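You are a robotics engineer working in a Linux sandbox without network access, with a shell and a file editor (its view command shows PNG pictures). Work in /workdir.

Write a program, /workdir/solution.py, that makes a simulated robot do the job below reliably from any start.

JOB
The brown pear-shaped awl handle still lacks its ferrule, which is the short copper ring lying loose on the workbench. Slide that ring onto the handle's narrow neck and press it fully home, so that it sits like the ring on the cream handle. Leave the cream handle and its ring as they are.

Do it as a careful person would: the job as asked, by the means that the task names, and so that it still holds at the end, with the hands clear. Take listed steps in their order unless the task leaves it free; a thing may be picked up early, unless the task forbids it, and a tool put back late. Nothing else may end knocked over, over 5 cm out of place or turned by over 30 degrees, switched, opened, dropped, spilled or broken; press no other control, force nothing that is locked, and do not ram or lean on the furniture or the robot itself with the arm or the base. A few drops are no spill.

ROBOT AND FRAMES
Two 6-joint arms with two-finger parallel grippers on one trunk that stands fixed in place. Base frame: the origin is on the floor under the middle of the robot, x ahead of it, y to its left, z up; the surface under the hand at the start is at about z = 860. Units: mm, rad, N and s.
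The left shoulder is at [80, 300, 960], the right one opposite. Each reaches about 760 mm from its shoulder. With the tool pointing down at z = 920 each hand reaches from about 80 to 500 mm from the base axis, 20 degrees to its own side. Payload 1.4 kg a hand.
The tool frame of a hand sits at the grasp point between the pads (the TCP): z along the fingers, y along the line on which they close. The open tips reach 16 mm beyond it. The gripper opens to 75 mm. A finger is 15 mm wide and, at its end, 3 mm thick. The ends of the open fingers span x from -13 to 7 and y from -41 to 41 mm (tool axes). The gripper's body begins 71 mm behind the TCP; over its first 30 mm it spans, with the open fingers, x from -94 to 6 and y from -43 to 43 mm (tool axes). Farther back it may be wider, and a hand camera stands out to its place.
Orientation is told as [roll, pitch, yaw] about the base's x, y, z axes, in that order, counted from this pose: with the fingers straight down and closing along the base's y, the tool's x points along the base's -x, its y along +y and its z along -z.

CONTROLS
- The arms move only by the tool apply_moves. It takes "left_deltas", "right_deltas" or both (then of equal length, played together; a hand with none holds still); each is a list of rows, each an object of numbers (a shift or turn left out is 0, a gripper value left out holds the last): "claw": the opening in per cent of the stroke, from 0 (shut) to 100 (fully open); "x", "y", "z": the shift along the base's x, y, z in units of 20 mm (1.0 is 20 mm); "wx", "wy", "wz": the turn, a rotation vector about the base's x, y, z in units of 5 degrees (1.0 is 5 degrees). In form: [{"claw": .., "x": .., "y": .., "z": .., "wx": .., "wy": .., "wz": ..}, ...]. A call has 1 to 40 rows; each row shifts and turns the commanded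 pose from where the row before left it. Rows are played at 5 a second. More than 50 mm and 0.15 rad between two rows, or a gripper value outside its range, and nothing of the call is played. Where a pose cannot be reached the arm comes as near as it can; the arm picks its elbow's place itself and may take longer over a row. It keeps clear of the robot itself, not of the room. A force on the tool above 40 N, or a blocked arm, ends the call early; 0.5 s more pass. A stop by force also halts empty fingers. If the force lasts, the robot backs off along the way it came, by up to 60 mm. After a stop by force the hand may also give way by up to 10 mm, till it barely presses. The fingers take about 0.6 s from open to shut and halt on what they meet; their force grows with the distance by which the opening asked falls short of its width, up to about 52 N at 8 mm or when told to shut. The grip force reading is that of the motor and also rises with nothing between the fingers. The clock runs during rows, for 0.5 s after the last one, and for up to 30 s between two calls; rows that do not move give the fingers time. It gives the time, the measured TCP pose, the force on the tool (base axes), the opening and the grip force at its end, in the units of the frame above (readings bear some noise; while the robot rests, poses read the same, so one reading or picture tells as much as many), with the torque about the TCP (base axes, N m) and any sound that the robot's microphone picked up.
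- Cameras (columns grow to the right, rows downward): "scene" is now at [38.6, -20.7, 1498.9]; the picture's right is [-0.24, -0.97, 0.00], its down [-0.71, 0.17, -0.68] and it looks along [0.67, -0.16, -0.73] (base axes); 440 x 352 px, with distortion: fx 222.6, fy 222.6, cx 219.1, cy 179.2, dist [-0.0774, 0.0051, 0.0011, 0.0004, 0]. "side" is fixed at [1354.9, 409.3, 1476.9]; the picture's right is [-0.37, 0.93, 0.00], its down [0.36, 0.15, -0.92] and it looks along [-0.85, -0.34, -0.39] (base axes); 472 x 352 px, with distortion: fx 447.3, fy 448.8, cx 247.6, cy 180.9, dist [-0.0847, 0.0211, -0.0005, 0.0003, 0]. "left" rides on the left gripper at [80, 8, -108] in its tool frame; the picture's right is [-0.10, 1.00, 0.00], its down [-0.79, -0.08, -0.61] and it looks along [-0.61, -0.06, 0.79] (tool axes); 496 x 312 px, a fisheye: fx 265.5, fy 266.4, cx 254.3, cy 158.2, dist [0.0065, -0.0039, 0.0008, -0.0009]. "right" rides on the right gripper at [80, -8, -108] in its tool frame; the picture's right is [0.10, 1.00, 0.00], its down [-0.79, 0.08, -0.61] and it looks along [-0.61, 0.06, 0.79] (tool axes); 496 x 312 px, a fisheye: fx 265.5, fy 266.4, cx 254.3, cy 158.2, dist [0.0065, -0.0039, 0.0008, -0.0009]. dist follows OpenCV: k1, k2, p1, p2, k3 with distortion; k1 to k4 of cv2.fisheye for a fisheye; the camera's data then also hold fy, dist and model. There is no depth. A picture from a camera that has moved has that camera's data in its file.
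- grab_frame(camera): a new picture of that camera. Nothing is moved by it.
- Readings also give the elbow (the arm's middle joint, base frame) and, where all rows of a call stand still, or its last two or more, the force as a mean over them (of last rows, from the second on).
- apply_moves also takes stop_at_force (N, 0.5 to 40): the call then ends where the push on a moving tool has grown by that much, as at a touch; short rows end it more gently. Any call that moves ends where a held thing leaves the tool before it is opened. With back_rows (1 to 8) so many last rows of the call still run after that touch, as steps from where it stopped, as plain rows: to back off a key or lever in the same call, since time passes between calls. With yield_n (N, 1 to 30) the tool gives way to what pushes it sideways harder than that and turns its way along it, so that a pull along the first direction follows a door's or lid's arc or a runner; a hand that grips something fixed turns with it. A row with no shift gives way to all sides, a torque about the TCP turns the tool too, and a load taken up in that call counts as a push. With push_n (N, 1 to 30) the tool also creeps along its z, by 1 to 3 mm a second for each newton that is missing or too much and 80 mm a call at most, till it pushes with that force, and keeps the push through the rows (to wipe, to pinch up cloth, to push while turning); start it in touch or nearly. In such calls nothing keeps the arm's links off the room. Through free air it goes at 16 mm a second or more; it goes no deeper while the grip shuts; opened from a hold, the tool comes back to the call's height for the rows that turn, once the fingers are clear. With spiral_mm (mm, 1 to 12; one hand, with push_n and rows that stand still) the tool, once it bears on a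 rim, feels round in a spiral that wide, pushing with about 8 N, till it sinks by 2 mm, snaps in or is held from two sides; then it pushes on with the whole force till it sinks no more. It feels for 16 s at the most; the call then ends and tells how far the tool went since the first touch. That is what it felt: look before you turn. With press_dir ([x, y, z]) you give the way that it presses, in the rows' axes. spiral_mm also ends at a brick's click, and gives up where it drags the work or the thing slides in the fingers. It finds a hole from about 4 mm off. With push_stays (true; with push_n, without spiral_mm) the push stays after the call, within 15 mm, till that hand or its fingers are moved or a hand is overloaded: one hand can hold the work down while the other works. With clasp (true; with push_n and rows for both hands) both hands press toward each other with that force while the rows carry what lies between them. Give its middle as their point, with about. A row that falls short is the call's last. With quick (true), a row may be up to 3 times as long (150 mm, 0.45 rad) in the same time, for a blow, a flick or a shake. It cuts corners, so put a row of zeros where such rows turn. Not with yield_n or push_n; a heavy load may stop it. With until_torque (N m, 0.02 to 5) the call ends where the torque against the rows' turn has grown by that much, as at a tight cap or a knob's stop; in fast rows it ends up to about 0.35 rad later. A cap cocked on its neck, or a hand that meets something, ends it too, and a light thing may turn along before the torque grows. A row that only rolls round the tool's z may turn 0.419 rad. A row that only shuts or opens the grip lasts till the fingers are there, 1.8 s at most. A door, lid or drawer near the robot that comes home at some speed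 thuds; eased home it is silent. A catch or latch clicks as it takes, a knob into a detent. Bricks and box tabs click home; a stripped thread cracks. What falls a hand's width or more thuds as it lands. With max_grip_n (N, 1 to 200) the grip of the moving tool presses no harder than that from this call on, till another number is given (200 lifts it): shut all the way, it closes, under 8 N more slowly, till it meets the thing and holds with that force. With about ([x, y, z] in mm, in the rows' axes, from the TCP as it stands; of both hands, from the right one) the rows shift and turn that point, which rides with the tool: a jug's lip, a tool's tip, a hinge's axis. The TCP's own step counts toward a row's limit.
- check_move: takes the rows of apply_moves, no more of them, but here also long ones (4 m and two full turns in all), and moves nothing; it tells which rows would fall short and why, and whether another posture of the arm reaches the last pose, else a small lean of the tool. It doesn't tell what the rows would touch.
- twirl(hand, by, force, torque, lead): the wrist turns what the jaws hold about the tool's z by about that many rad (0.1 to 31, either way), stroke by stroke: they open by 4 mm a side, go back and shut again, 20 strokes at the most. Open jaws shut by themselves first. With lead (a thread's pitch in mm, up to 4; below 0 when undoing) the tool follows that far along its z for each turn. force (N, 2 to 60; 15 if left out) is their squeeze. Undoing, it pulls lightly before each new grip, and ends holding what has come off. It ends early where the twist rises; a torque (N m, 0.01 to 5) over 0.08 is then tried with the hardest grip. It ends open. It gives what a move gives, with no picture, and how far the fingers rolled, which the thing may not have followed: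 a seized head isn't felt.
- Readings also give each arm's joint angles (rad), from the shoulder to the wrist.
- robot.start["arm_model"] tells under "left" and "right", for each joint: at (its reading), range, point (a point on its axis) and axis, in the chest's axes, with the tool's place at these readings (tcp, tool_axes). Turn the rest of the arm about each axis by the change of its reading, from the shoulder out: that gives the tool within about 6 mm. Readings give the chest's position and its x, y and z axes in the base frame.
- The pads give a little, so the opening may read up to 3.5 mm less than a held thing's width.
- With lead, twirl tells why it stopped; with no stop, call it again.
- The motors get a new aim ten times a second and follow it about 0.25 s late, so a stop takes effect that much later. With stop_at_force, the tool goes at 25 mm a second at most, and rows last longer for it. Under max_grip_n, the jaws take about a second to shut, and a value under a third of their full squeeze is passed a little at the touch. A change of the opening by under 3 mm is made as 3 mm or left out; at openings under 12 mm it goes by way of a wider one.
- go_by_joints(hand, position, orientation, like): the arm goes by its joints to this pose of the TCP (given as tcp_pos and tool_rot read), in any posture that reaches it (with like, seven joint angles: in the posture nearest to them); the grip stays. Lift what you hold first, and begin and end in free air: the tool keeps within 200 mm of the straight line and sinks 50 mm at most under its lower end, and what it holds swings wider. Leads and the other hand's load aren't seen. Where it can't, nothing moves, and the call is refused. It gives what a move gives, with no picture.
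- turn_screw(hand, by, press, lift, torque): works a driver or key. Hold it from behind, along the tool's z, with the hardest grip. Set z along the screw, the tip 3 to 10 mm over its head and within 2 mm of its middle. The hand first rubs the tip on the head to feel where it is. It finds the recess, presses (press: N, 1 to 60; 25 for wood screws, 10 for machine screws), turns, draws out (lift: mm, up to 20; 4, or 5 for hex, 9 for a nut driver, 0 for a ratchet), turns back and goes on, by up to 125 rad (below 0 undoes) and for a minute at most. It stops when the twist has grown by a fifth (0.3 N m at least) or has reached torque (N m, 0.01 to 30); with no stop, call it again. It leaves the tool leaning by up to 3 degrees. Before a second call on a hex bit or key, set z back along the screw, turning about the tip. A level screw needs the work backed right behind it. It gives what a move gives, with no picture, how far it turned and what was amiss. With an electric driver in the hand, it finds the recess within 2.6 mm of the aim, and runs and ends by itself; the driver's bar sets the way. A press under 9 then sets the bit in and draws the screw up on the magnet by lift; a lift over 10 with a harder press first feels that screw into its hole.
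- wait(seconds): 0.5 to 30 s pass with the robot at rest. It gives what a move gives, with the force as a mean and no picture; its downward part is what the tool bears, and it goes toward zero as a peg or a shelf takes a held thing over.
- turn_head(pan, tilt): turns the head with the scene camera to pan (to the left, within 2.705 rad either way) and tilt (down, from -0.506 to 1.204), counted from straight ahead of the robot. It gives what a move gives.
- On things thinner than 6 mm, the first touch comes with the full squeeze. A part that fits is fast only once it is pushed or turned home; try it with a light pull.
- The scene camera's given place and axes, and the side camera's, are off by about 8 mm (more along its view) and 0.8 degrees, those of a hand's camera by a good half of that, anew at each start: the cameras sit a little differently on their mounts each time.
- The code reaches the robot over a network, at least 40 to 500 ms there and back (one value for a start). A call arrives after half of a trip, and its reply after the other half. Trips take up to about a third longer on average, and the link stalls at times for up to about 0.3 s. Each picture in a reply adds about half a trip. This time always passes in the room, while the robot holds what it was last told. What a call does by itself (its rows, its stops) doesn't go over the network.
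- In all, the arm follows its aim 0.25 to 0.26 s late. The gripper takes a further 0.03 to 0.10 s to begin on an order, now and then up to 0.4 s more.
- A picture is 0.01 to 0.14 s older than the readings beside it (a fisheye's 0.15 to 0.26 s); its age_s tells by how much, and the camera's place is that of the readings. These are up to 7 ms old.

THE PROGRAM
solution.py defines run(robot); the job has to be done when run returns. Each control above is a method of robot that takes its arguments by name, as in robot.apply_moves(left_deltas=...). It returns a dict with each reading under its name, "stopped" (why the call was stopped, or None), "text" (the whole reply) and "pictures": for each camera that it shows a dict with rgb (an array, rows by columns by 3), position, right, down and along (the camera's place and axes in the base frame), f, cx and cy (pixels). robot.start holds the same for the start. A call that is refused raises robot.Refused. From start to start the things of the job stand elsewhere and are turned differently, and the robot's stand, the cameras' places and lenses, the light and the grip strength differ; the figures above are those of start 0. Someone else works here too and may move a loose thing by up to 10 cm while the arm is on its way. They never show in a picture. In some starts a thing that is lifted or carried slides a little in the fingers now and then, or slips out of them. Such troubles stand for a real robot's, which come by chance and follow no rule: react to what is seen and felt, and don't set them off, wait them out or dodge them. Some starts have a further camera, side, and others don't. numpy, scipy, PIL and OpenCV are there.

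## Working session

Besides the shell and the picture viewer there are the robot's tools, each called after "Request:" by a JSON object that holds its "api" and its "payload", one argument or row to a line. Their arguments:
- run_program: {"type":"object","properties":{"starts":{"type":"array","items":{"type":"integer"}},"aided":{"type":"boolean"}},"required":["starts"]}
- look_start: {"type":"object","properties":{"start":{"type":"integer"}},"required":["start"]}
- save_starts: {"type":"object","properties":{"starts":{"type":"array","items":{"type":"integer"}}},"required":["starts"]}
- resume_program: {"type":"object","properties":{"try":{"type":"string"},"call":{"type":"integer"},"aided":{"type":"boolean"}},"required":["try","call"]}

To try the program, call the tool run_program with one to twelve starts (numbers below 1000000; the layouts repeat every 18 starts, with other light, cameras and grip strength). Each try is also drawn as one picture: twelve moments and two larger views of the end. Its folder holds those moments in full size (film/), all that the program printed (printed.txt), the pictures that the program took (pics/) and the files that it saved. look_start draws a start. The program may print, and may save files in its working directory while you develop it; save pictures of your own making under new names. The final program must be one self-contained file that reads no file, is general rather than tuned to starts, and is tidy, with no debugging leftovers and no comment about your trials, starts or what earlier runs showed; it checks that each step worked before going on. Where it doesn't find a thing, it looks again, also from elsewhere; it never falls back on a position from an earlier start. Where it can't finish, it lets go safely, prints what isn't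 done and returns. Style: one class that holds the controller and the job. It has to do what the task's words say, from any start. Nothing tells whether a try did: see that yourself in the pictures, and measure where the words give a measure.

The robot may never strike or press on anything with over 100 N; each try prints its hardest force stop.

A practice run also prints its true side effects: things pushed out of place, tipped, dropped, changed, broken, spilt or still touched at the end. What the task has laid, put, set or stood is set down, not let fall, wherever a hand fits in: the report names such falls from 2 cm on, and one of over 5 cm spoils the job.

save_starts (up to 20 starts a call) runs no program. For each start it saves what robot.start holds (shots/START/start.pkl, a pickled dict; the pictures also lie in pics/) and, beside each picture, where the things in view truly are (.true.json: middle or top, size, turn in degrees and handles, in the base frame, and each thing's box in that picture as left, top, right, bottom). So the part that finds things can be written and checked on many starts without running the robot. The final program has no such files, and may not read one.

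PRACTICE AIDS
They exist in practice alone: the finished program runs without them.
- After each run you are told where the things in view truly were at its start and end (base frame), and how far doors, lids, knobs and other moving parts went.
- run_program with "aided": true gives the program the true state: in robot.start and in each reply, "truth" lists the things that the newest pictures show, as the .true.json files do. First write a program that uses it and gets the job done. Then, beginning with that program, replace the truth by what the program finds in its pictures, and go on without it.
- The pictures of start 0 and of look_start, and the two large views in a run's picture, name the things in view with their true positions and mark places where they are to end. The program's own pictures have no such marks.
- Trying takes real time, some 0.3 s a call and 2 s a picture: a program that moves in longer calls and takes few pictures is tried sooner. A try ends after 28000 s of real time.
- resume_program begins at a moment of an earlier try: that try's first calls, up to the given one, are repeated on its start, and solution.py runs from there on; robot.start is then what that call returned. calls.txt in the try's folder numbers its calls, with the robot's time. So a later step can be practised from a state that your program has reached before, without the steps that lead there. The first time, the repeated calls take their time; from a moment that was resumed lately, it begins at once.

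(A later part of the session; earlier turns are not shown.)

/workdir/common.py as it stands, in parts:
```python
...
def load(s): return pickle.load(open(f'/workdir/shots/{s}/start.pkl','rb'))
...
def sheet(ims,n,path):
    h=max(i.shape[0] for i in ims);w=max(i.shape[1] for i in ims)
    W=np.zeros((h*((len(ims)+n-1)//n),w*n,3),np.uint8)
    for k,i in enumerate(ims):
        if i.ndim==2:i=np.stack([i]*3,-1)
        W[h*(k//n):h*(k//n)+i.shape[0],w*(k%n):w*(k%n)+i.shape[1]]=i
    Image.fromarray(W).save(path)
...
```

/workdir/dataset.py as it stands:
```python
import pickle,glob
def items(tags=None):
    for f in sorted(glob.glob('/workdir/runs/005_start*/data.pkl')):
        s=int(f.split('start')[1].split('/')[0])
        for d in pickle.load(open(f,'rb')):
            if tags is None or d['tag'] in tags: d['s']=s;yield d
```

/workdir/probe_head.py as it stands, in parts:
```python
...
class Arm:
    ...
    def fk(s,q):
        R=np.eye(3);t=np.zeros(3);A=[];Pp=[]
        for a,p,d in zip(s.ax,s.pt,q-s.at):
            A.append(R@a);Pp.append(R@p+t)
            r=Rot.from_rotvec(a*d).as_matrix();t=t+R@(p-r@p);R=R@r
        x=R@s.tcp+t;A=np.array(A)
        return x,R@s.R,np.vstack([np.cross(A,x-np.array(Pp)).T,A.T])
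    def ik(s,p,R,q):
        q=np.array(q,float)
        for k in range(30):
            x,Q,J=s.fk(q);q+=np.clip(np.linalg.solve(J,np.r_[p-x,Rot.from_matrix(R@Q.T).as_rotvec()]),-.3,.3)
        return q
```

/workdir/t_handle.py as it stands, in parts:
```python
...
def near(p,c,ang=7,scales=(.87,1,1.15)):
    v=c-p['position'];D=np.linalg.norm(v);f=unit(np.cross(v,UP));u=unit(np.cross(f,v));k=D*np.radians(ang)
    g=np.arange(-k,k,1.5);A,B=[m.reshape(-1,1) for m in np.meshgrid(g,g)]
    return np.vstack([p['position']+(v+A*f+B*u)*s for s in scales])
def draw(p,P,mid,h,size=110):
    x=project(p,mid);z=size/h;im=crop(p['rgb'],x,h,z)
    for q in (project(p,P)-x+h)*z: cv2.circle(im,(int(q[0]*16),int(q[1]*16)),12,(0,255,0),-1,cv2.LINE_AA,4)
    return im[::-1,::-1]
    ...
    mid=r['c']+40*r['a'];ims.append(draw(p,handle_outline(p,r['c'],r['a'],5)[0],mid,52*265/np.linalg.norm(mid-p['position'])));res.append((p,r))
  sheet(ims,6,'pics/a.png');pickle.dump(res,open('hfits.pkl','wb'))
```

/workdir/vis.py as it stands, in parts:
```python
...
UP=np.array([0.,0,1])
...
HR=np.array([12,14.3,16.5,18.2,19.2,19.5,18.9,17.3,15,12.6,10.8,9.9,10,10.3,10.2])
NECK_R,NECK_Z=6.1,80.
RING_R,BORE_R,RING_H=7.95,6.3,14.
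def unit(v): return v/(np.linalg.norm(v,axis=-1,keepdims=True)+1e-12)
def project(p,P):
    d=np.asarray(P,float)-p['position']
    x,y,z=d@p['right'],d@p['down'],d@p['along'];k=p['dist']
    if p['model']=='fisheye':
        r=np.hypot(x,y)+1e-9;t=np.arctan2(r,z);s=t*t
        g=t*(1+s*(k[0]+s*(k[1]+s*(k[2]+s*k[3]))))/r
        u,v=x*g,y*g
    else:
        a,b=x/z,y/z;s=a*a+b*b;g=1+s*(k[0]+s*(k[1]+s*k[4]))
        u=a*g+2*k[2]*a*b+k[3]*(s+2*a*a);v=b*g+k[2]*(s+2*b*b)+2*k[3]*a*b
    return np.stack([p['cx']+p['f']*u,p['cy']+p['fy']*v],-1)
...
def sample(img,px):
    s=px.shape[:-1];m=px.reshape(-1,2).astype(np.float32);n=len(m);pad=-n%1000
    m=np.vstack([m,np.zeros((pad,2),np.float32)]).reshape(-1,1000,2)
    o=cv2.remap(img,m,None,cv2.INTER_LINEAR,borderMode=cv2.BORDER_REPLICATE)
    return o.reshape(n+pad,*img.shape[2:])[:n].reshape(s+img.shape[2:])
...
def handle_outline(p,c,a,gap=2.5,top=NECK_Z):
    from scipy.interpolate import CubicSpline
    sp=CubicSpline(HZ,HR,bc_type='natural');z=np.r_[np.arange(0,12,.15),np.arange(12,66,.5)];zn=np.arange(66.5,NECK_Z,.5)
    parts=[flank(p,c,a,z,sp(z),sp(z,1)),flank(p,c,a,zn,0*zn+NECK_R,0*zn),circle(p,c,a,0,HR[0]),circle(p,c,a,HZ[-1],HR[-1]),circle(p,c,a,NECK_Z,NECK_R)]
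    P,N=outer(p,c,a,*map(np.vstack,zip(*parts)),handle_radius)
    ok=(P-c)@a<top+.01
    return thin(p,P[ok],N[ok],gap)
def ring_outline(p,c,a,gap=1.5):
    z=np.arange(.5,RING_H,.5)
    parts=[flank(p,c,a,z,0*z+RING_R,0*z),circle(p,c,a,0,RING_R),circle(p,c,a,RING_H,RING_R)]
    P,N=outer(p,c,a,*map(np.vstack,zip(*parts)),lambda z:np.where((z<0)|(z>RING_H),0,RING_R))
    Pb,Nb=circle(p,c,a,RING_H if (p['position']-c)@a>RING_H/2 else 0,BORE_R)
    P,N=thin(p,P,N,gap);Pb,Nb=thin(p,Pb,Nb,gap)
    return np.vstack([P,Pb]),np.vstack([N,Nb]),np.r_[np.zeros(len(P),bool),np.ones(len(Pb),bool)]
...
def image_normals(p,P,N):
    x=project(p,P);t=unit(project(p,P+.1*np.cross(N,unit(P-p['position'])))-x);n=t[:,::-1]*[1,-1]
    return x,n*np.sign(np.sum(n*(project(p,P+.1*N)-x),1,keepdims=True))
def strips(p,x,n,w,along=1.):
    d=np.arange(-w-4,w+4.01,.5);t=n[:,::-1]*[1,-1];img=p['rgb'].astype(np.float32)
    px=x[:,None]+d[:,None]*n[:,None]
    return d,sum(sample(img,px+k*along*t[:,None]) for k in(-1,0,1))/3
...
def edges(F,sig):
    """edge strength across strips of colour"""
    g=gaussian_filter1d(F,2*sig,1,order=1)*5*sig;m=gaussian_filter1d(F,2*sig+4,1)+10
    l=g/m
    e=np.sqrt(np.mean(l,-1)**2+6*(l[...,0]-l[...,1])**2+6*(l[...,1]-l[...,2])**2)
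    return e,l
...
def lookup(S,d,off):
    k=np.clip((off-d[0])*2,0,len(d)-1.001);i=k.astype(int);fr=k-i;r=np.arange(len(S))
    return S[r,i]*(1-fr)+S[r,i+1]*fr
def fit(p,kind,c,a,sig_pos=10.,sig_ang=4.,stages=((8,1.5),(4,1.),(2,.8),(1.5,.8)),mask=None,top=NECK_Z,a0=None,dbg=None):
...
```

View /workdir/pics/a.png

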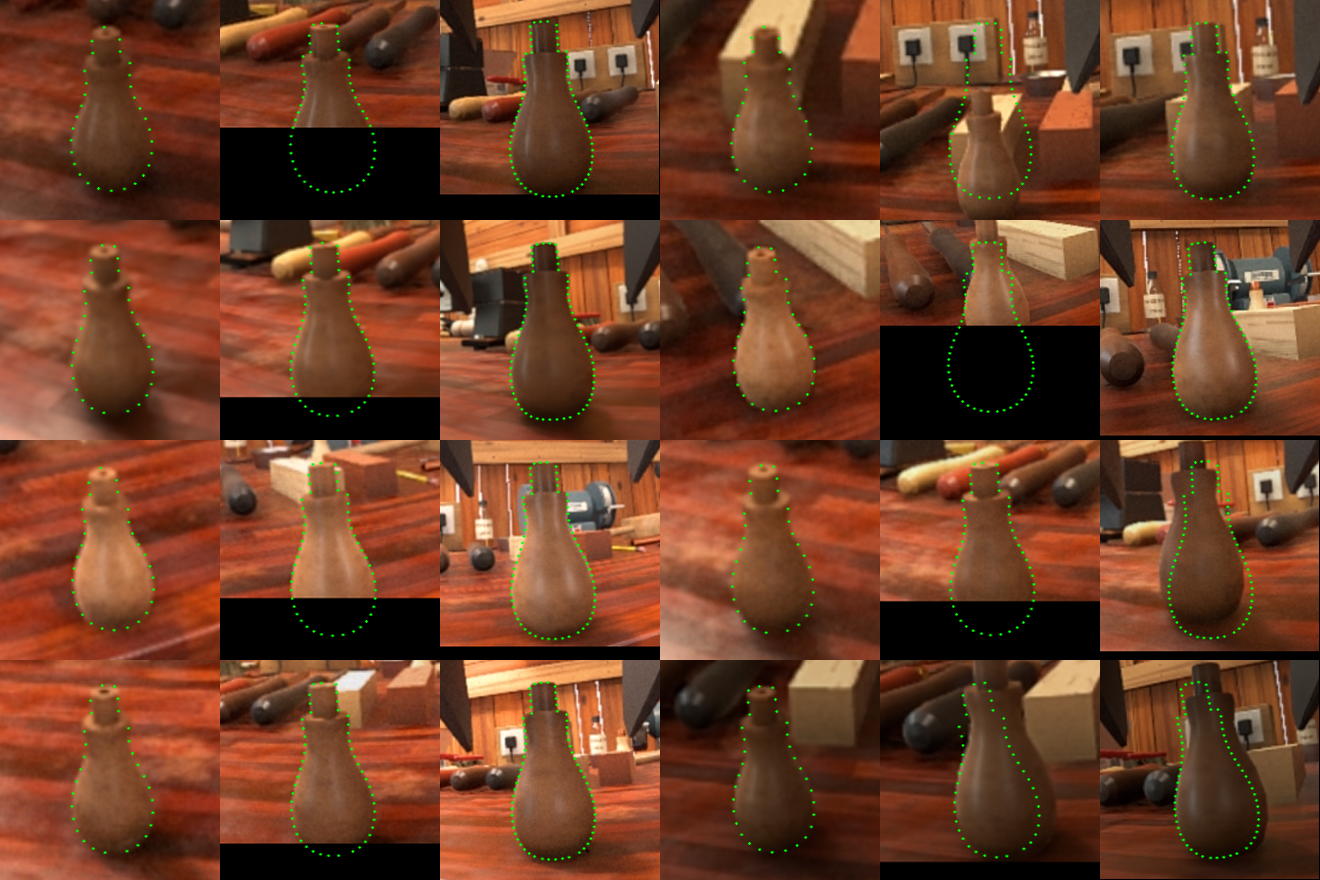

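```bash
cd /workdir; cat > t_profile.py <<'E'
import pickle,vis
from vis import *
np.set_printoptions(suppress=True,precision=2,linewidth=200)
res=[(p,r) for p,r in pickle.load(open('hfits.pkl','rb')) if r['q']>.17]
for it in range(4):
    Z=[];E=[];NZ=[];Q=[]
    for k,(p,r) in enumerate(res):
        r=fit(p,'handle',r['c'],r['a'],stages=((3,1.),(1.5,.8)),a0=UP);res[k]=(p,r);Q.append(r['q'])
        D=np.linalg.norm(r['c']+40*r['a']-p['position'])
        if D>190: continue
        P,N=handle_outline(p,r['c'],r['a'],1.5);x,n=image_normals(p,P,N);ok=(x[:,1]>4);P,N,x,n=P[ok],N[ok],x[ok],n[ok]
        d,F=strips(p,x,n,3);e,l=edges(F,.8);w=np.abs(d)<=3;ee=np.where(w,e,0);i=ee.argmax(1);r_=np.arange(len(i))
        y0,y1,y2=e[r_,i-1],e[r_,i],e[r_,i+1];off=d[i]+.25*(y0-y2)/(y0-2*y1+y2-1e-9)
        ok=(y1>.2)&(np.abs(d[i])<3)
        Z+=list(((P-r['c'])@r['a'])[ok]);E+=list((off*np.linalg.norm(P-p['position'],axis=1)/265)[ok]);NZ+=list((N@r['a'])[ok])
    Z,E,NZ=map(np.array,(Z,E,NZ))
    upd=np.array([np.median((E/np.sqrt(1-np.minimum(NZ**2,.8)))[(np.abs(Z-z)<(1.2 if z<6 or z>62 else 2.5))&(Z<65.9)]) for z in vis.HZ])
    neck=np.median(E[(Z>68)&(Z<79)]);top=np.median(E[(Z>79.9)&(NZ>.7)]);sh=np.median(E[(np.abs(Z-66)<.01)&(NZ>.7)])
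    print('q',np.mean(Q),'upd',upd,'neck',neck,'top',top,'shoulder',sh)
    vis.HR+=np.nan_to_num(upd)*.8;vis.NECK_R+=neck
print(repr(vis.HR),vis.NECK_R)
for z in np.arange(56,80,1.): print(z,np.round(np.median(E[(np.abs(Z-z)<.5)&(np.abs(NZ)<.6)]),2),end='; ')
E
python3 t_profile.py 2>&1 | grep -v Warn
cat > t_ring.py <<'E'
from t_handle import *
def ring_score(p,C,lum):
    """how well the top of an upright ring at each C explains a dark bore in a lighter rim"""
    t=np.arange(12)*np.pi/6;d=np.stack([np.cos(t),np.sin(t),0*t],1)
    g=lambda Q:sample(lum,project(p,Q))
    inner=g(C[:,None]+np.vstack([d[::2]*3.6,0*d[:1]]));rim=g(C[:,None]+d*7.6)
    D=np.sort(rim,1)[:,:8].mean(1)-np.sort(inner,1)[:,2:].mean(1)
    return D
if __name__=='__main__':
  ims=[];res=[]
  for d in items(('r_far','r_mid','r_near')):
    p=d['pic'];c=d['T']['copper ferrule']+7*UP;t0=time.time()
    lum=np.log(cv2.GaussianBlur(p['rgb'].astype(np.float32),(0,0),.6)@np.float32([.6,.3,.1])+10)
    C=near(p,c);sc=ring_score(p,C,lum);c1=C[sc.argmax()]
    dbg={};r=fit(p,'ring',c1-14*UP,UP,sig_pos=20,dbg=dbg,stages=((4,1.),(2,.8),(1.5,.7),(1,.7)))
    print(d['s'],d['tag'],round(sc.max(),3),np.round(r['c']+14*UP-c,1),np.round(np.degrees(r['a'][:2]),1),round(r['q'],3),round(r['s'],2),r['n'],round(time.time()-t0,2))
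    mid=r['c']+7*r['a'];ims.append(draw(p,ring_outline(p,r['c'],r['a'],2)[0],mid,14*265/np.linalg.norm(mid-p['position'])));res.append((p,r))
  sheet(ims,6,'pics/a.png');pickle.dump(res,open('rfits.pkl','wb'))
E
python3 t_ring.py
```

```text
q 0.23493825962509407 upd [-0.02  0.21  0.27 -0.15 -0.08 -0.15 -0.16  0.05  0.28 -0.05 -0.14 -0.11  0.4   0.3   0.07] neck 0.16871298484590666 top -0.020010259127117173 shoulder 0.06139462189701022
q 0.2379071539941418 upd [-0.29 -0.01  0.15 -0.04  0.01 -0.02 -0.02  0.05  0.06 -0.05 -0.12 -0.07  0.17  0.11  0.08] neck -4.116159690326429e-05 top -0.0197658574000316 shoulder 0.06277056329290989
q 0.23794986328371195 upd [-0.07  0.21 -0.22 -0.03  0.02 -0.03 -0.03  0.   -0.01 -0.03 -0.08 -0.02  0.14  0.01  0.  ] neck -4.116159739658658e-05 top 0.002687331492265606 shoulder 0.05226145712026421
q 0.24011140322790167 upd [-0.32 -0.15 -0.05 -0.05 -0.   -0.04  0.04 -0.01  0.02 -0.02 -0.    0.02  0.04  0.04  0.04] neck -0.004981060152587511 top -0.01920104750717066 shoulder 0.1681637866358357
array([11.44, 14.5 , 16.62, 17.99, 19.16, 19.3 , 18.77, 17.37, 15.28, 12.48, 10.53,  9.76, 10.61, 10.67, 10.35]) 6.263649601499019
56.0 0.1; 57.0 0.08; 58.0 0.09; 59.0 0.04; 60.0 -0.19; 61.0 0.29; 62.0 -0.01; 63.0 0.16; 64.0 0.13; 65.0 0.03; 66.0 0.08; 67.0 -0.44; 68.0 -0.04; 69.0 -0.12; 70.0 -0.17; 71.0 -0.04; 72.0 -0.05; 73.0 0.06; 74.0 -0.02; 75.0 0.02; 76.0 -0.01; 77.0 0.05; 78.0 -0.44; 79.0 -0.1; 
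1 r_far 1.286 [27.9 21.2 -0.3] [2.2 1.6] 0.474 0.78 49 0.04
1 r_mid 1.428 [14.5 16.4  8. ] [0.1 1.7] 0.489 0.78 61 0.03
1 r_near 1.214 [ 7.2 15.  10.2] [-1.   1.5] 0.47 0.77 79 0.04
13 r_far 1.548 [ 24.1  16.7 -19.9] [4.  2.3] 0.395 0.75 45 0.03
13 r_mid 1.469 [ 5.1  5.  -4.1] [3.8 2.2] 0.409 0.76 63 0.04
13 r_near 1.437 [0.9 3.  3.4] [3.  1.9] 0.426 0.75 83 0.04
16 r_far 1.359 [ 28.4  18.9 -24.9] [4.3 1.6] 0.388 0.74 44 0.03
16 r_mid 1.268 [ 7.8 10.9 -3. ] [ 4.9 -1. ] 0.456 0.76 61 0.04
16 r_near 1.44 [4.3 8.1 1.4] [ 4.2 -0.7] 0.469 0.77 82 0.05
22 r_far 0.928 [ 24.8  -3.1 -43. ] [5.4 3.8] 0.318 0.66 44 0.03
22 r_mid 1.14 [ 13.3  -4.8 -23.7] [6.  5.1] 0.367 0.68 61 0.03
22 r_near 0.914 [  9.4  -4.5 -15.3] [4.  3.2] 0.295 0.61 79 0.04
3 r_far 0.163 [  0.9 -13.   -3.6] [-0.2 -0.5] 0.126 0.35 48 0.03
3 r_mid 0.912 [ 9.1 -3.5  6.7] [ 5.4 -1.5] 0.362 0.66 60 0.03
3 r_near 1.064 [-5.  -8.6 -9.6] [5.1 0.1] 0.351 0.68 69 0.04
5 r_far 1.187 [32.7 42.7 -8.9] [1.  2.4] 0.432 0.76 43 0.03
5 r_mid 1.289 [11.9 25.7 10.1] [0.5 2.1] 0.448 0.77 60 0.04
5 r_near 0.342 [10.2 27.7 -3.6] [ 1.6 -1.7] 0.106 0.38 66 0.04
6 r_far 0.964 [ 35.5  25.7 -26.5] [4.8 2.3] 0.321 0.69 43 0.03
6 r_mid 1.15 [11.3 10.7 -5.4] [4.9 2.8] 0.345 0.71 61 0.03
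6 r_near 0.883 [7.5 7.3 3.4] [3.7 2.2] 0.375 0.74 81 0.04
9 r_far 0.95 [ 37.6   6.9 -53. ] [6.3 3. ] 0.306 0.7 43 0.03
9 r_mid 1.253 [ 15.7   1.1 -26.3] [7.9 4.7] 0.317 0.72 60 0.03
9 r_near 0.965 [ 12.   -0.6 -13.8] [8.5 3.3] 0.37 0.72 76 0.04
```

View /workdir/pics/a.png

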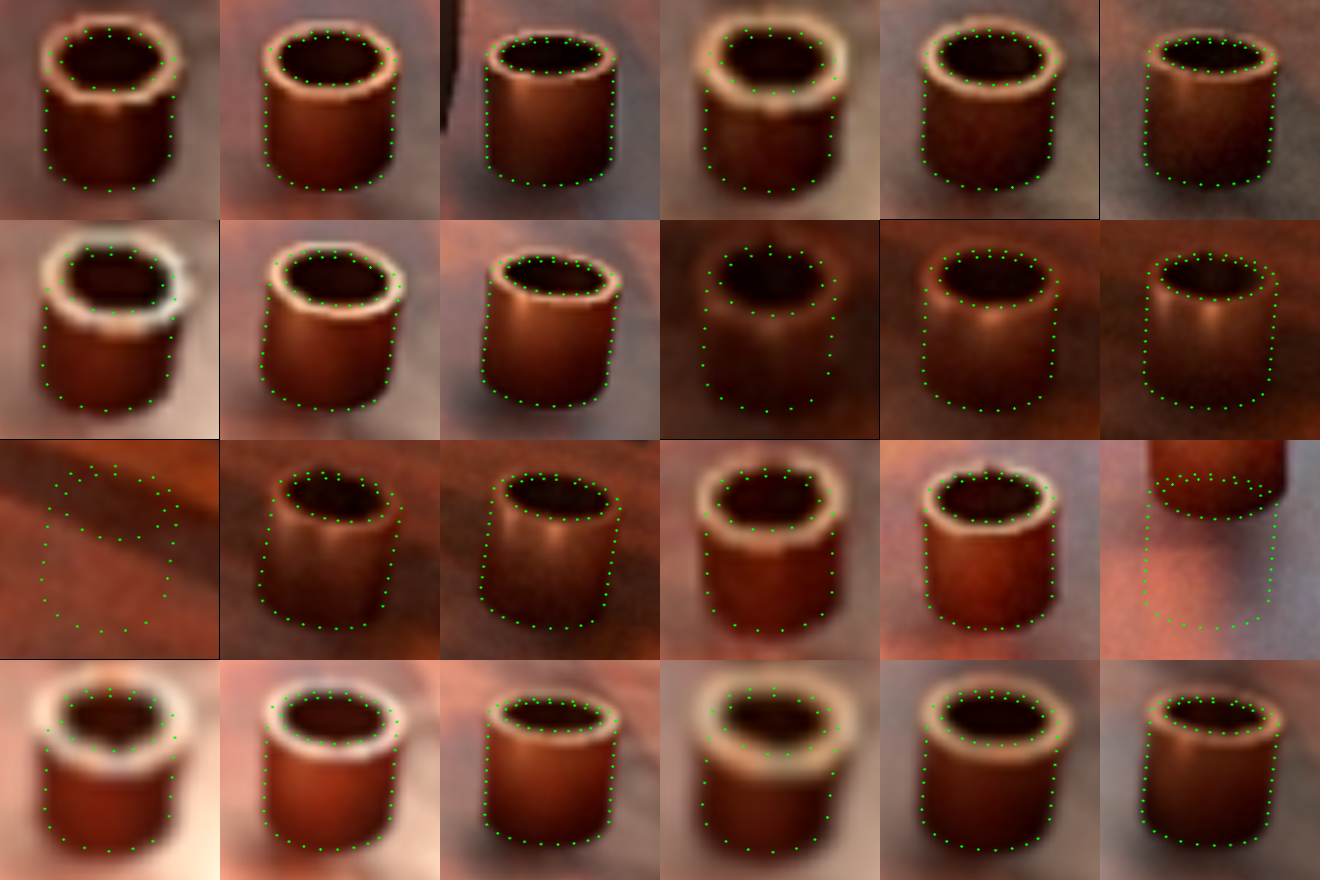

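```bash
cd /workdir; python3 - <<'E'
import re
s=open('vis.py').read()
s=re.sub(r'HR=np.array\(.*','HR=np.array([11.5,14.4,16.6,18.1,19.15,19.3,18.8,17.35,15.2,12.5,10.55,9.8,10.5,10.7,10.35])',s,1).replace('NECK_R,NECK_Z=6.1,80.','NECK_R,NECK_Z=6.25,80.')
open('vis.py','w').write(s)
E
cat > t_finger.py <<'E'
from common import load,sheet
from vis import *
R0=np.diag([-1.,1,-1])
def toolpic(p,pos,R):
    q=dict(p);q['position']=R.T@(p['position']-pos)
    for k in('right','down','along'): q[k]=R.T@p[k]
    return q
if __name__=='__main__':
  ims=[];k=4
  X,Z=np.meshgrid(np.arange(-70,25,1/k),np.arange(-75,30,1/k))
  for s,h in((0,'left'),(2,'left'),(7,'right'),(6,'right')):
    st=load(s);p=toolpic(st['pictures'][h],np.array(st[h+'_tcp_pos']),Rot.from_euler('xyz',st[h+'_tool_rot']).as_matrix()@R0)
    print(p['position'].round(1),p['along'].round(3),p['right'].round(3),p['f'],p['cx'],p['cy'],p['rgb'].shape)
    for y in(-37.5,37.5):
        im=sample((255*(p['rgb']/255.)**.55).astype(np.uint8),project(p,np.stack([X,0*X+y,Z],-1))).copy()
        for x in range(-70,25,10): im[::4,(x+70)*k]=(0,255,0) if x else (255,255,0)
        for z in range(-70,30,10): im[(z+75)*k,::4]=(0,255,0) if z else (255,255,0)
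        ims.append(im)
  sheet(ims,4,'pics/a.png')
E
python3 t_finger.py
```

```text
[  79.5    9.1 -107.4] [-0.609 -0.058  0.791] [-0.096  0.995 -0.001] 265.5 254.3 158.2 (312, 496, 3)
[  79.7    9.5 -107.3] [-0.609 -0.061  0.791] [-0.099  0.995  0.   ] 265.5 254.3 158.2 (312, 496, 3)
[  79.9   -6.9 -107.7] [-0.61  0.06  0.79] [ 0.097  0.995 -0.   ] 265.5 254.3 158.2 (312, 496, 3)
[  79.4   -8.  -108.1] [-0.609  0.058  0.791] [0.097 0.995 0.001] 265.5 254.3 158.2 (312, 496, 3)<stdin>:3: DeprecationWarning: 'count' is passed as positional argument
```

View /workdir/pics/a.png

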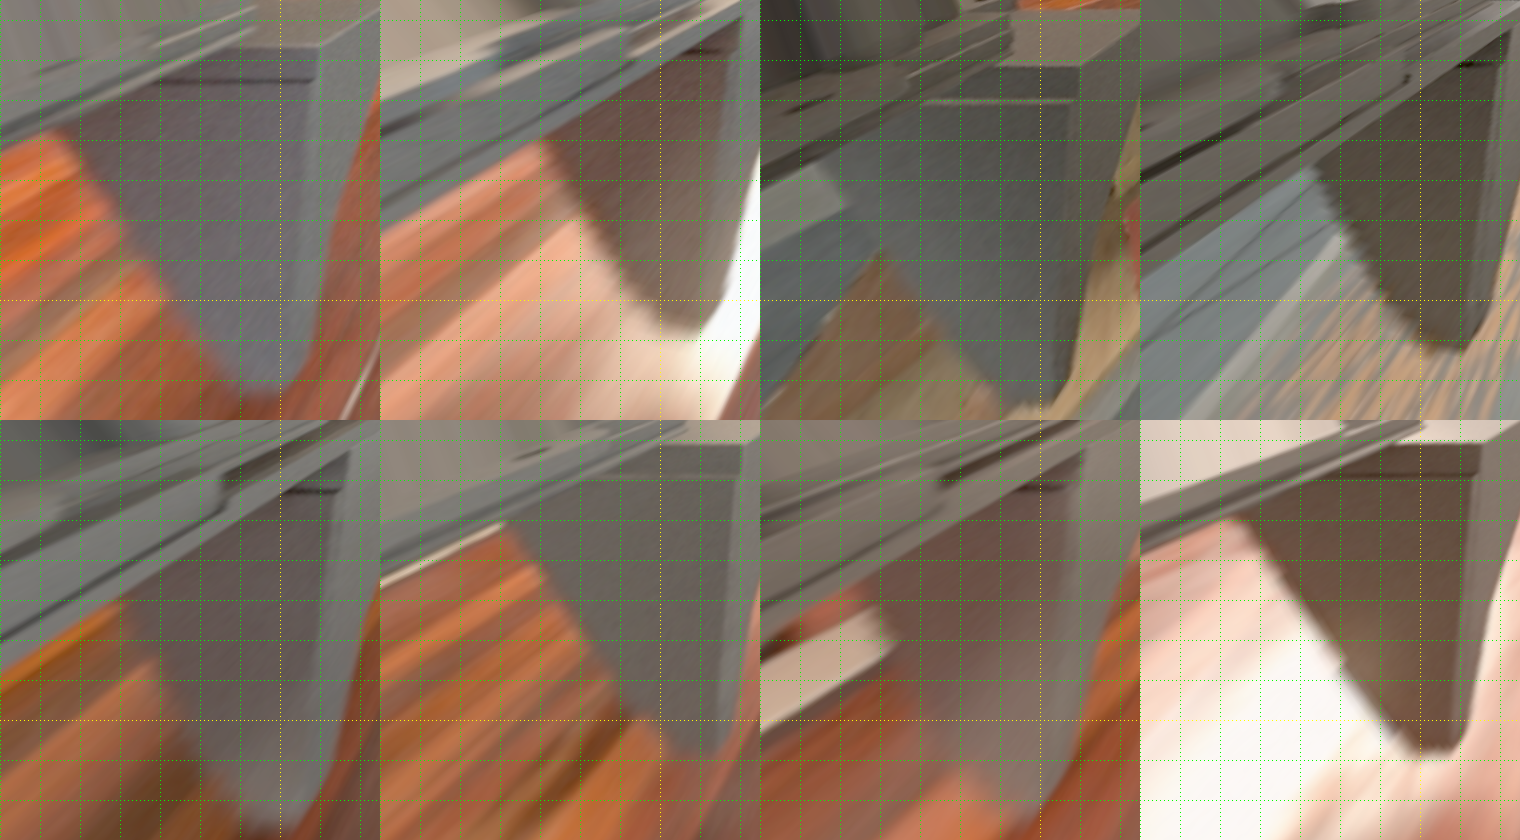

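```bash
cd /workdir; cat > t_finger2.py <<'E'
from common import load,sheet,crop
from vis import *
from dataset import items
from t_finger import toolpic,R0
np.set_printoptions(suppress=True,precision=2,linewidth=200)
ZF=np.array([-34.,-20,-5,10]);XF=np.array([-41.,-31,-20,-8.7])
ZO=np.array([-45.,-30,-15,0,12]);TO=np.array([16.,11,7,4.5,2.5]);TIP=16.
def outline(w):
    P=[];N=[];G=[]
    for sg in(1,-1):
        for z in np.arange(-34,10.1,2): P.append([np.interp(z,ZF,XF),sg*w/2,z]);N.append([-.8,0,.6]);G.append(0)
        for z in np.arange(-45,12.1,1.5): P.append([6.5,sg*(w/2+np.interp(z,ZO,TO)),z]);N.append([0,sg*.97,.24]);G.append(1)
        for x in (-2,0,2): P.append([x,sg*(w/2+1),TIP]);N.append([0,0,1]);G.append(2)
    return np.array(P),np.array(N,float),np.array(G)
def normals(p,P,N,G):
    T=np.where((G==0)[:,None],[.6,0,.8],np.where((G==1)[:,None],np.cross(N,[1.,0,0]),[0,1.,0]))
    x=project(p,P);t=unit(project(p,P+.1*T)-x);n=t[:,::-1]*[1,-1]
    return x,n*np.sign(np.sum(n*(project(p,P+.1*N)-x),1,keepdims=True))
def cal(p,w=75.):
    p=dict(p);rng=np.random.default_rng(0);P,N,G=outline(w);tot=np.zeros(3)
    for wd,sig in((16,2.),(5,1.),(2,.8)):
        x,n=normals(p,P,N,G);d,F=strips(p,x,n,wd)
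        g=gaussian_filter1d(F,2*sig,1,order=1)*5*sig;e=np.sqrt(np.mean(g,-1)**2+3*(g[...,0]-g[...,1])**2);S=e/(e+30)
        J=np.stack([np.sum((project(p,P+.1*v)-x)*n,1)*10 for v in np.eye(3)],1)
        L=np.linalg.cholesky(np.linalg.inv(J.T@J/len(J)));best=np.zeros(3);sc=wd*.4
        for it in range(7):
            C=best+sc*rng.normal(size=(800,3))@L.T;C[0]=best;best=C[lookup(S,d,C@J.T).sum(1).argmax()];sc*=.5
        p['position']=p['position']-best;tot-=best
    x,n=normals(p,P,N,G);d,F=strips(p,x,n,4);g=gaussian_filter1d(F,1.6,1,order=1);e=np.linalg.norm(g,axis=-1)*(np.abs(d)<=4)
    k=np.sum((project(p,P+.1*N)-x)*n,1)*10
    return p,tot,d[e.argmax(1)]/k,lookup(S,np.arange(-6,6.01,.5),J@best).mean()
pics=[(d['s'],d['cam'],d['tag'],toolpic(d['pic'],*d['pose'])) for d in items(('survey','h_far','h_mid'))]
for s in range(0,18):
    st=load(s)
    for h in('left','right'): pics.append((s,h,'st',toolpic(st['pictures'][h],np.array(st[h+'_tcp_pos']),Rot.from_euler('xyz',st[h+'_tool_rot']).as_matrix()@R0)))
for it in range(5):
    R=[cal(p[3]) for p in pics];P,N,G=outline(75);E=np.median([r[2] for r in R],0);m=np.mean([r[1] for r in R],0)
    XF+=[-np.mean(E[(G==0)&(np.abs(P[:,2]-z)<6)])/.8 for z in ZF];TO+=[np.mean(E[(G==1)&(np.abs(P[:,2]-z)<4)]) for z in ZO];TIP+=np.mean(E[G==2])
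    print(XF,TO,TIP,m,np.std([r[1] for r in R],0))
for p,r in sorted(zip(pics,R),key=lambda a:a[0][:2]):
    if p[0] in(1,5,9,13): print(p[:3],r[0]['position'],round(r[3],2))
E
python3 t_finger2.py
```

```text
[-39.54 -30.59 -21.18  -8.7 ] [17.97 12.14  6.47  3.75  1.36] 17.715569420015868 [-1.67 -0.01 -2.26] [3.36 2.85 3.81]
[-39.31 -30.59 -21.43  -9.45] [18.4  12.22  6.24  3.62  0.96] 18.822809969565725 [-1.75 -0.07 -2.29] [3.32 2.85 3.73]
[-39.56 -30.59 -21.57  -8.88] [18.53 12.23  6.21  3.65  0.83] 19.429841783520647 [-1.81 -0.07 -2.12] [3.31 2.85 3.76]
[-39.56 -30.59 -21.73  -9.59] [18.48 12.23  6.19  3.67  0.75] 19.832480665658064 [-1.8  -0.08 -2.14] [3.29 2.86 3.75]
[-39.81 -30.59 -21.8   -9.12] [18.57 12.23  6.19  3.68  0.65] 20.015793135372103 [-1.86 -0.07 -1.99] [3.3  2.86 3.72]
(1, 'left', 'survey') [  75.99    9.36 -104.14] 0.6
(1, 'left', 'h_far') [  76.09    9.3  -104.25] 0.53
(1, 'left', 'h_mid') [  75.97    9.38 -104.51] 0.66
(1, 'left', 'st') [  76.03    9.46 -104.71] 0.51
(1, 'right', 'survey') [  78.76   -8.75 -114.63] 0.66
(1, 'right', 'st') [  78.82   -8.6  -114.42] 0.58
(5, 'left', 'survey') [  74.83   12.07 -110.01] 0.65
(5, 'left', 'h_far') [  74.68   12.31 -110.3 ] 0.61
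(5, 'left', 'h_mid') [  74.76   12.09 -110.23] 0.56
(5, 'left', 'st') [  74.65   12.04 -109.87] 0.49
(5, 'right', 'survey') [  80.9   -10.98 -110.51] 0.65
(5, 'right', 'st') [  81.05  -10.98 -110.58] 0.57
(9, 'left', 'survey') [  79.36    6.59 -105.63] 0.57
(9, 'left', 'h_far') [  79.15    6.35 -104.53] 0.48
(9, 'left', 'h_mid') [  79.5     6.62 -105.06] 0.61
(9, 'left', 'st') [  79.29    6.59 -104.84] 0.45
(9, 'right', 'survey') [  81.13   -8.58 -111.45] 0.63
(9, 'right', 'st') [  81.36   -8.33 -112.48] 0.48
(13, 'left', 'survey') [  75.24    4.21 -112.  ] 0.59
(13, 'left', 'h_far') [  75.98    3.79 -111.8 ] 0.55
(13, 'left', 'h_mid') [  74.79    4.09 -112.38] 0.61
(13, 'left', 'st') [  75.02    4.18 -111.56] 0.48
(13, 'right', 'survey') [  74.94   -7.72 -104.9 ] 0.64
(13, 'right', 'st') [  75.02   -7.8  -105.19] 0.56
```

```bash
cd /workdir; python3 - <<'E'
import pickle,numpy as np
exec(open('probe_head.py').read())
from common import load
np.set_printoptions(suppress=True,linewidth=200,precision=2,sign=' ')
A=Arm(load(0),'right')
for run,sl in(('004',slice(1,26)),('003',slice(12,36))):
  L=pickle.load(open(f'runs/{run}_start0/log.pkl','rb'))
  q0=None
  for h,p,R,r in L[sl]:
    raw=np.array(r['right_joint angles'])[A.idx]
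    qc=A.ik(p,R,raw);qm=A.ik(np.array(r['right_tcp_pos']),Rot.from_euler('xyz',r['right_tool_rot']).as_matrix()@R0,raw)
    J=A.fk(qm)[2];tau=J.T@np.r_[np.array(r['right_wrist_force'])/1e3,r['right_moment']]
    if q0 is None:q0=qc
    print('cmd',((qc-q0)*1e3).round().astype(int),'q',((qm-q0)*1e3).round().astype(int),'raw',((raw-q0)*1e3).round().astype(int),'tau',tau)
E
```

```text
cmd [ 0  0  0  0  0  0] q [ -4 -19  19   0  -6   8] raw [ -5 -19  18  -1  -5   9] tau [-0.3   1.11  2.05  1.81  0.08 -0.01]
cmd [ 0  0  0  2  0  0] q [ -4 -20  21  -6  -7   7] raw [ -5 -19  18  -4  -7   7] tau [ 0.14 -1.05 -1.41 -1.01 -0.07  0.07]
cmd [ 0  0  0  4  0  0] q [ -3 -17  14   1  -7   6] raw [ -3 -17  17  -1  -7   7] tau [-0.22  1.2   1.91  1.57  0.07  0.02]
cmd [ 0  0  0  6  0  0] q [ -3 -16  12   2  -7   6] raw [ -3 -17  17  -1  -7   7] tau [-0.31  0.99  1.88  1.68  0.09 -0.02]
cmd [ 0  0  0  8  0  0] q [ -3 -15  13   1  -7   7] raw [ -3 -17  17  -1  -7   7] tau [-0.7   0.51  0.97  0.88  0.21 -0.04]
cmd [  0   0   0  10   0   0] q [ -2 -11   8   7  -2   3] raw [ -3 -12  10   6  -2   3] tau [-0.06  2.19  3.62  3.03 -0.05  0.04]
cmd [  0   0   0  12   0   0] q [ -2 -13   9   5  -3   3] raw [ -3 -12  10   5  -2   3] tau [-0.26  0.02  0.04  0.05  0.06  0.04]
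cmd [  0   0   0  14   0   0] q [ -1 -13  10   4  -3   4] raw [ -1 -12  10   5  -2   3] tau [-0.63 -1.33 -1.32 -0.75  0.19  0.02]
cmd [  0   0   0  12   0   0] q [ -1 -10   6   8  -1   3] raw [ -1 -12  11   5  -2   3] tau [-0.69 -0.74 -0.91 -0.63  0.2  -0.03]
cmd [  0   0   0  10   0   0] q [ -1 -10   7   7  -1   3] raw [ -1 -12  11   5  -2   3] tau [-0.05 -0.86 -0.94 -0.58 -0.04  0.04]
cmd [ 0  0  0  8  0  0] q [ -1 -11   7   8  -1   3] raw [ -1 -12   8   6  -2   3] tau [ 0.    1.32  2.37  2.07 -0.02  0.03]
cmd [ 0  0  0  6  0  0] q [ -4 -12   8   3  -5   3] raw [ -5 -12  10   1  -4   3] tau [-0.33 -1.43 -2.11 -1.64  0.13 -0.06]
cmd [ 0  0  0  4  0  0] q [ -2 -11   7   3  -3   4] raw [ -1 -12   8   1  -4   3] tau [-0.36  0.59  1.    0.85  0.1  -0.03]
cmd [ 0  0  0  2  0  0] q [-3 -9  4  4 -3  3] raw [ -3 -10   6   3  -4   3] tau [-0.46  1.63  2.93  2.55  0.14 -0.02]
cmd [ 0  0  0  0  0  0] q [-2 -3 -6  6 -3  4] raw [-1 -5 -3  5 -4  3] tau [-0.3   1.98  3.54  3.09  0.11 -0.08]
cmd [ 0  0  0 -2  0  0] q [-2 -5  1 -5 -3  4] raw [-3 -5  3 -6 -4  3] tau [-0.69 -1.13 -1.36 -0.95  0.23 -0.08]
cmd [ 0  0  0 -4  0  0] q [-2 -6  3 -6 -3  3] raw [-3 -5  3 -6 -4  3] tau [ 0.37  0.6   0.79  0.57 -0.1   0.04]
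cmd [ 0  0  0 -4  2  0] q [-2 -3 -2 -2  0  4] raw [-3 -5  1 -2  0  3] tau [-0.52  1.06  1.73  1.45  0.19 -0.04]
cmd [ 0  0  0 -4  4  0] q [-1 -3 -4 -1  0  4] raw [-1 -5  1 -2  0  3] tau [-0.5   1.32  2.02  1.64  0.14 -0.04]
cmd [ 0  0  0 -4  6  0] q [-2 -3 -5 -1  0  3] raw [-3 -5 -1 -2  0  3] tau [ 0.12  0.89  1.86  1.71 -0.05  0.02]
cmd [ 0  0  0 -4  8  0] q [-1 -4 -3 -1  2  4] raw [-1 -5 -1 -2  2  3] tau [ 0.18 -0.59 -0.44 -0.16 -0.06 -0.  ]
cmd [ 0  0  0 -4 10  0] q [-3 -5 -2 -2  1  3] raw [-3 -5 -1 -2  2  3] tau [ 0.13 -0.07  0.38  0.52 -0.09  0.04]
cmd [ 0  0  0 -4 12  0] q [-3 -2  9 -8  6  2] raw [ -3  -5  15 -11   9   3] tau [-0.18  1.81  3.07  2.58  0.06 -0.01]
cmd [ 0  0  0 -4 10  0] q [-1 -2 10 -8  9  3] raw [ -1  -5  15 -11   9   3] tau [ 0.02  0.83  1.2   0.94 -0.04  0.  ]
cmd [ 0  0  0 -4  8  0] q [  0  -5  13 -12   9   4] raw [ -1  -5  15 -11   9   3] tau [-0.31  0.1  -0.42 -0.57  0.06 -0.03]
cmd [ 0  0  0  0  0  0] q [ -3 -11  15 -10  -4   5] raw [ -3 -10  16 -11  -5   3] tau [-0.34  0.2   0.48  0.46  0.07  0.  ]
cmd [ 0  3 -5  2  0  0] q [ -2 -11  15 -10  -4   5] raw [ -3 -10  16 -11  -5   3] tau [-0.39  0.32  0.49  0.4   0.1  -0.01]
cmd [  0   6 -11   4   0   0] q [ -2 -11  15 -10  -4   5] raw [ -3 -10  16 -11  -5   3] tau [ 0.15  0.08  0.62  0.7  -0.07  0.03]
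cmd [  0  10 -16   7   0   0] q [ -2 -10   8  -5  -4   5] raw [-3 -8  9 -6 -5  3] tau [-0.4   0.99  1.85  1.62  0.09 -0.  ]
cmd [  0  13 -22   9   0   0] q [-2 -6  3 -7 -4  5] raw [-3 -5  2 -6 -5  3] tau [ 0.14  1.46  2.17  1.72 -0.08  0.02]
cmd [  0  16 -27  11   0   0] q [-3 -6  2 -7 -4  5] raw [-3 -5  0 -6 -5  3] tau [ 0.29  1.56  2.39  1.93 -0.1   0.06]
cmd [  0  19 -33  14   0   0] q [-2 -2 -5 -5 -4  5] raw [-3 -1 -7 -4 -5  3] tau [-0.39  0.9   1.83  1.66  0.1   0.01]
cmd [  0  16 -27  11   0   0] q [-2 -2 -7 -4 -4  5] raw [-3 -1 -7 -4 -5  3] tau [-0.47  1.38  2.22  1.85  0.13 -0.01]
cmd [  0  13 -22   9   0   0] q [-3 -1 -7 -4 -4  5] raw [-3 -1 -7 -4 -5  3] tau [-0.13  1.15  1.71  1.37  0.01 -0.  ]
cmd [  0  10 -16   7   0   0] q [-2 -1 -8 -4 -4  5] raw [-3 -1 -7 -4 -5  3] tau [-0.16  0.41  0.63  0.52  0.03  0.01]
cmd [  0   6 -11   4   0   0] q [-2 -1 -2 -5 -5  4] raw [-3 -1  0 -6 -5  3] tau [-0.3   0.13  0.93  1.05  0.09 -0.03]
cmd [ 0  3 -5  2  0  0] q [-2 -1 -2 -5 -4  5] raw [-3 -1  0 -6 -5  3] tau [-0.17 -0.25 -0.22 -0.12  0.03  0.03]
cmd [ 0  0  0  0  0  0] q [-4 -2  2 -5 -4  5] raw [-5 -1  4 -8 -5  3] tau [ 0.03 -2.11 -3.18 -2.53 -0.04  0.1 ]
cmd [ 1  0  0  0  1  1] q [-2 -1  2 -5 -5  3] raw [-3 -1  5 -8 -5  3] tau [-0.32 -0.93 -1.26 -0.95  0.08  0.02]
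cmd [ 2  0  0  0  1  2] q [-1 -1  2 -4 -4  4] raw [-1 -1  5 -8 -5  3] tau [-0.7  -0.5  -0.79 -0.64  0.2  -0.07]
cmd [ 3  0  0  0  2  3] q [ 0 -1  1 -4 -4  5] raw [-1 -1  5 -8 -5  3] tau [ 0.11 -0.11 -0.77 -0.87 -0.06  0.01]
cmd [ 4  0  0  0  2  4] q [ 0 -1  3 -5 -4  5] raw [-1 -1  5 -8 -5  3] tau [-0.29 -0.96 -1.36 -1.07  0.06  0.02]
cmd [ 5  0  0  0  3  5] q [ 0 -2  6 -5 -5  3] raw [ 1 -3  9 -8 -5  3] tau [-0.1  -2.18 -3.82 -3.25  0.01  0.03]
cmd [ 6  0  0  0  3  5] q [ 0 -1  8 -6 -5  4] raw [ 1 -1 11 -8 -4  5] tau [ 0.06  0.2  -0.17 -0.34 -0.02 -0.03]
cmd [ 5  0  0  0  3  5] q [ 1 -1  8 -5 -5  4] raw [ 1 -1 11 -8 -4  3] tau [ 0.01 -0.21 -0.56 -0.54 -0.01 -0.03]
cmd [ 4  0  0  0  2  4] q [ 0 -1  8 -6 -5  4] raw [ 1 -1 11 -8 -5  3] tau [ 0.3   0.61  0.84  0.65 -0.15  0.  ]
cmd [ 3  0  0  0  2  3] q [ 1 -1  7 -5 -5  4] raw [ 1 -1 11 -8 -5  3] tau [ 0.16  0.37  0.52  0.41 -0.08 -0.02]
cmd [ 2  0  0  0  1  2] q [ 0 -1  7 -5 -5  4] raw [ 1 -1 11 -8 -5  3] tau [-0.01 -0.67 -0.73 -0.47 -0.04  0.04]
cmd [ 1  0  0  0  1  1] q [ 0 -1  8 -5 -5  3] raw [ 1 -1 11 -8 -5  3] tau [-0.18 -0.24 -0.28 -0.17  0.05 -0.02]
```

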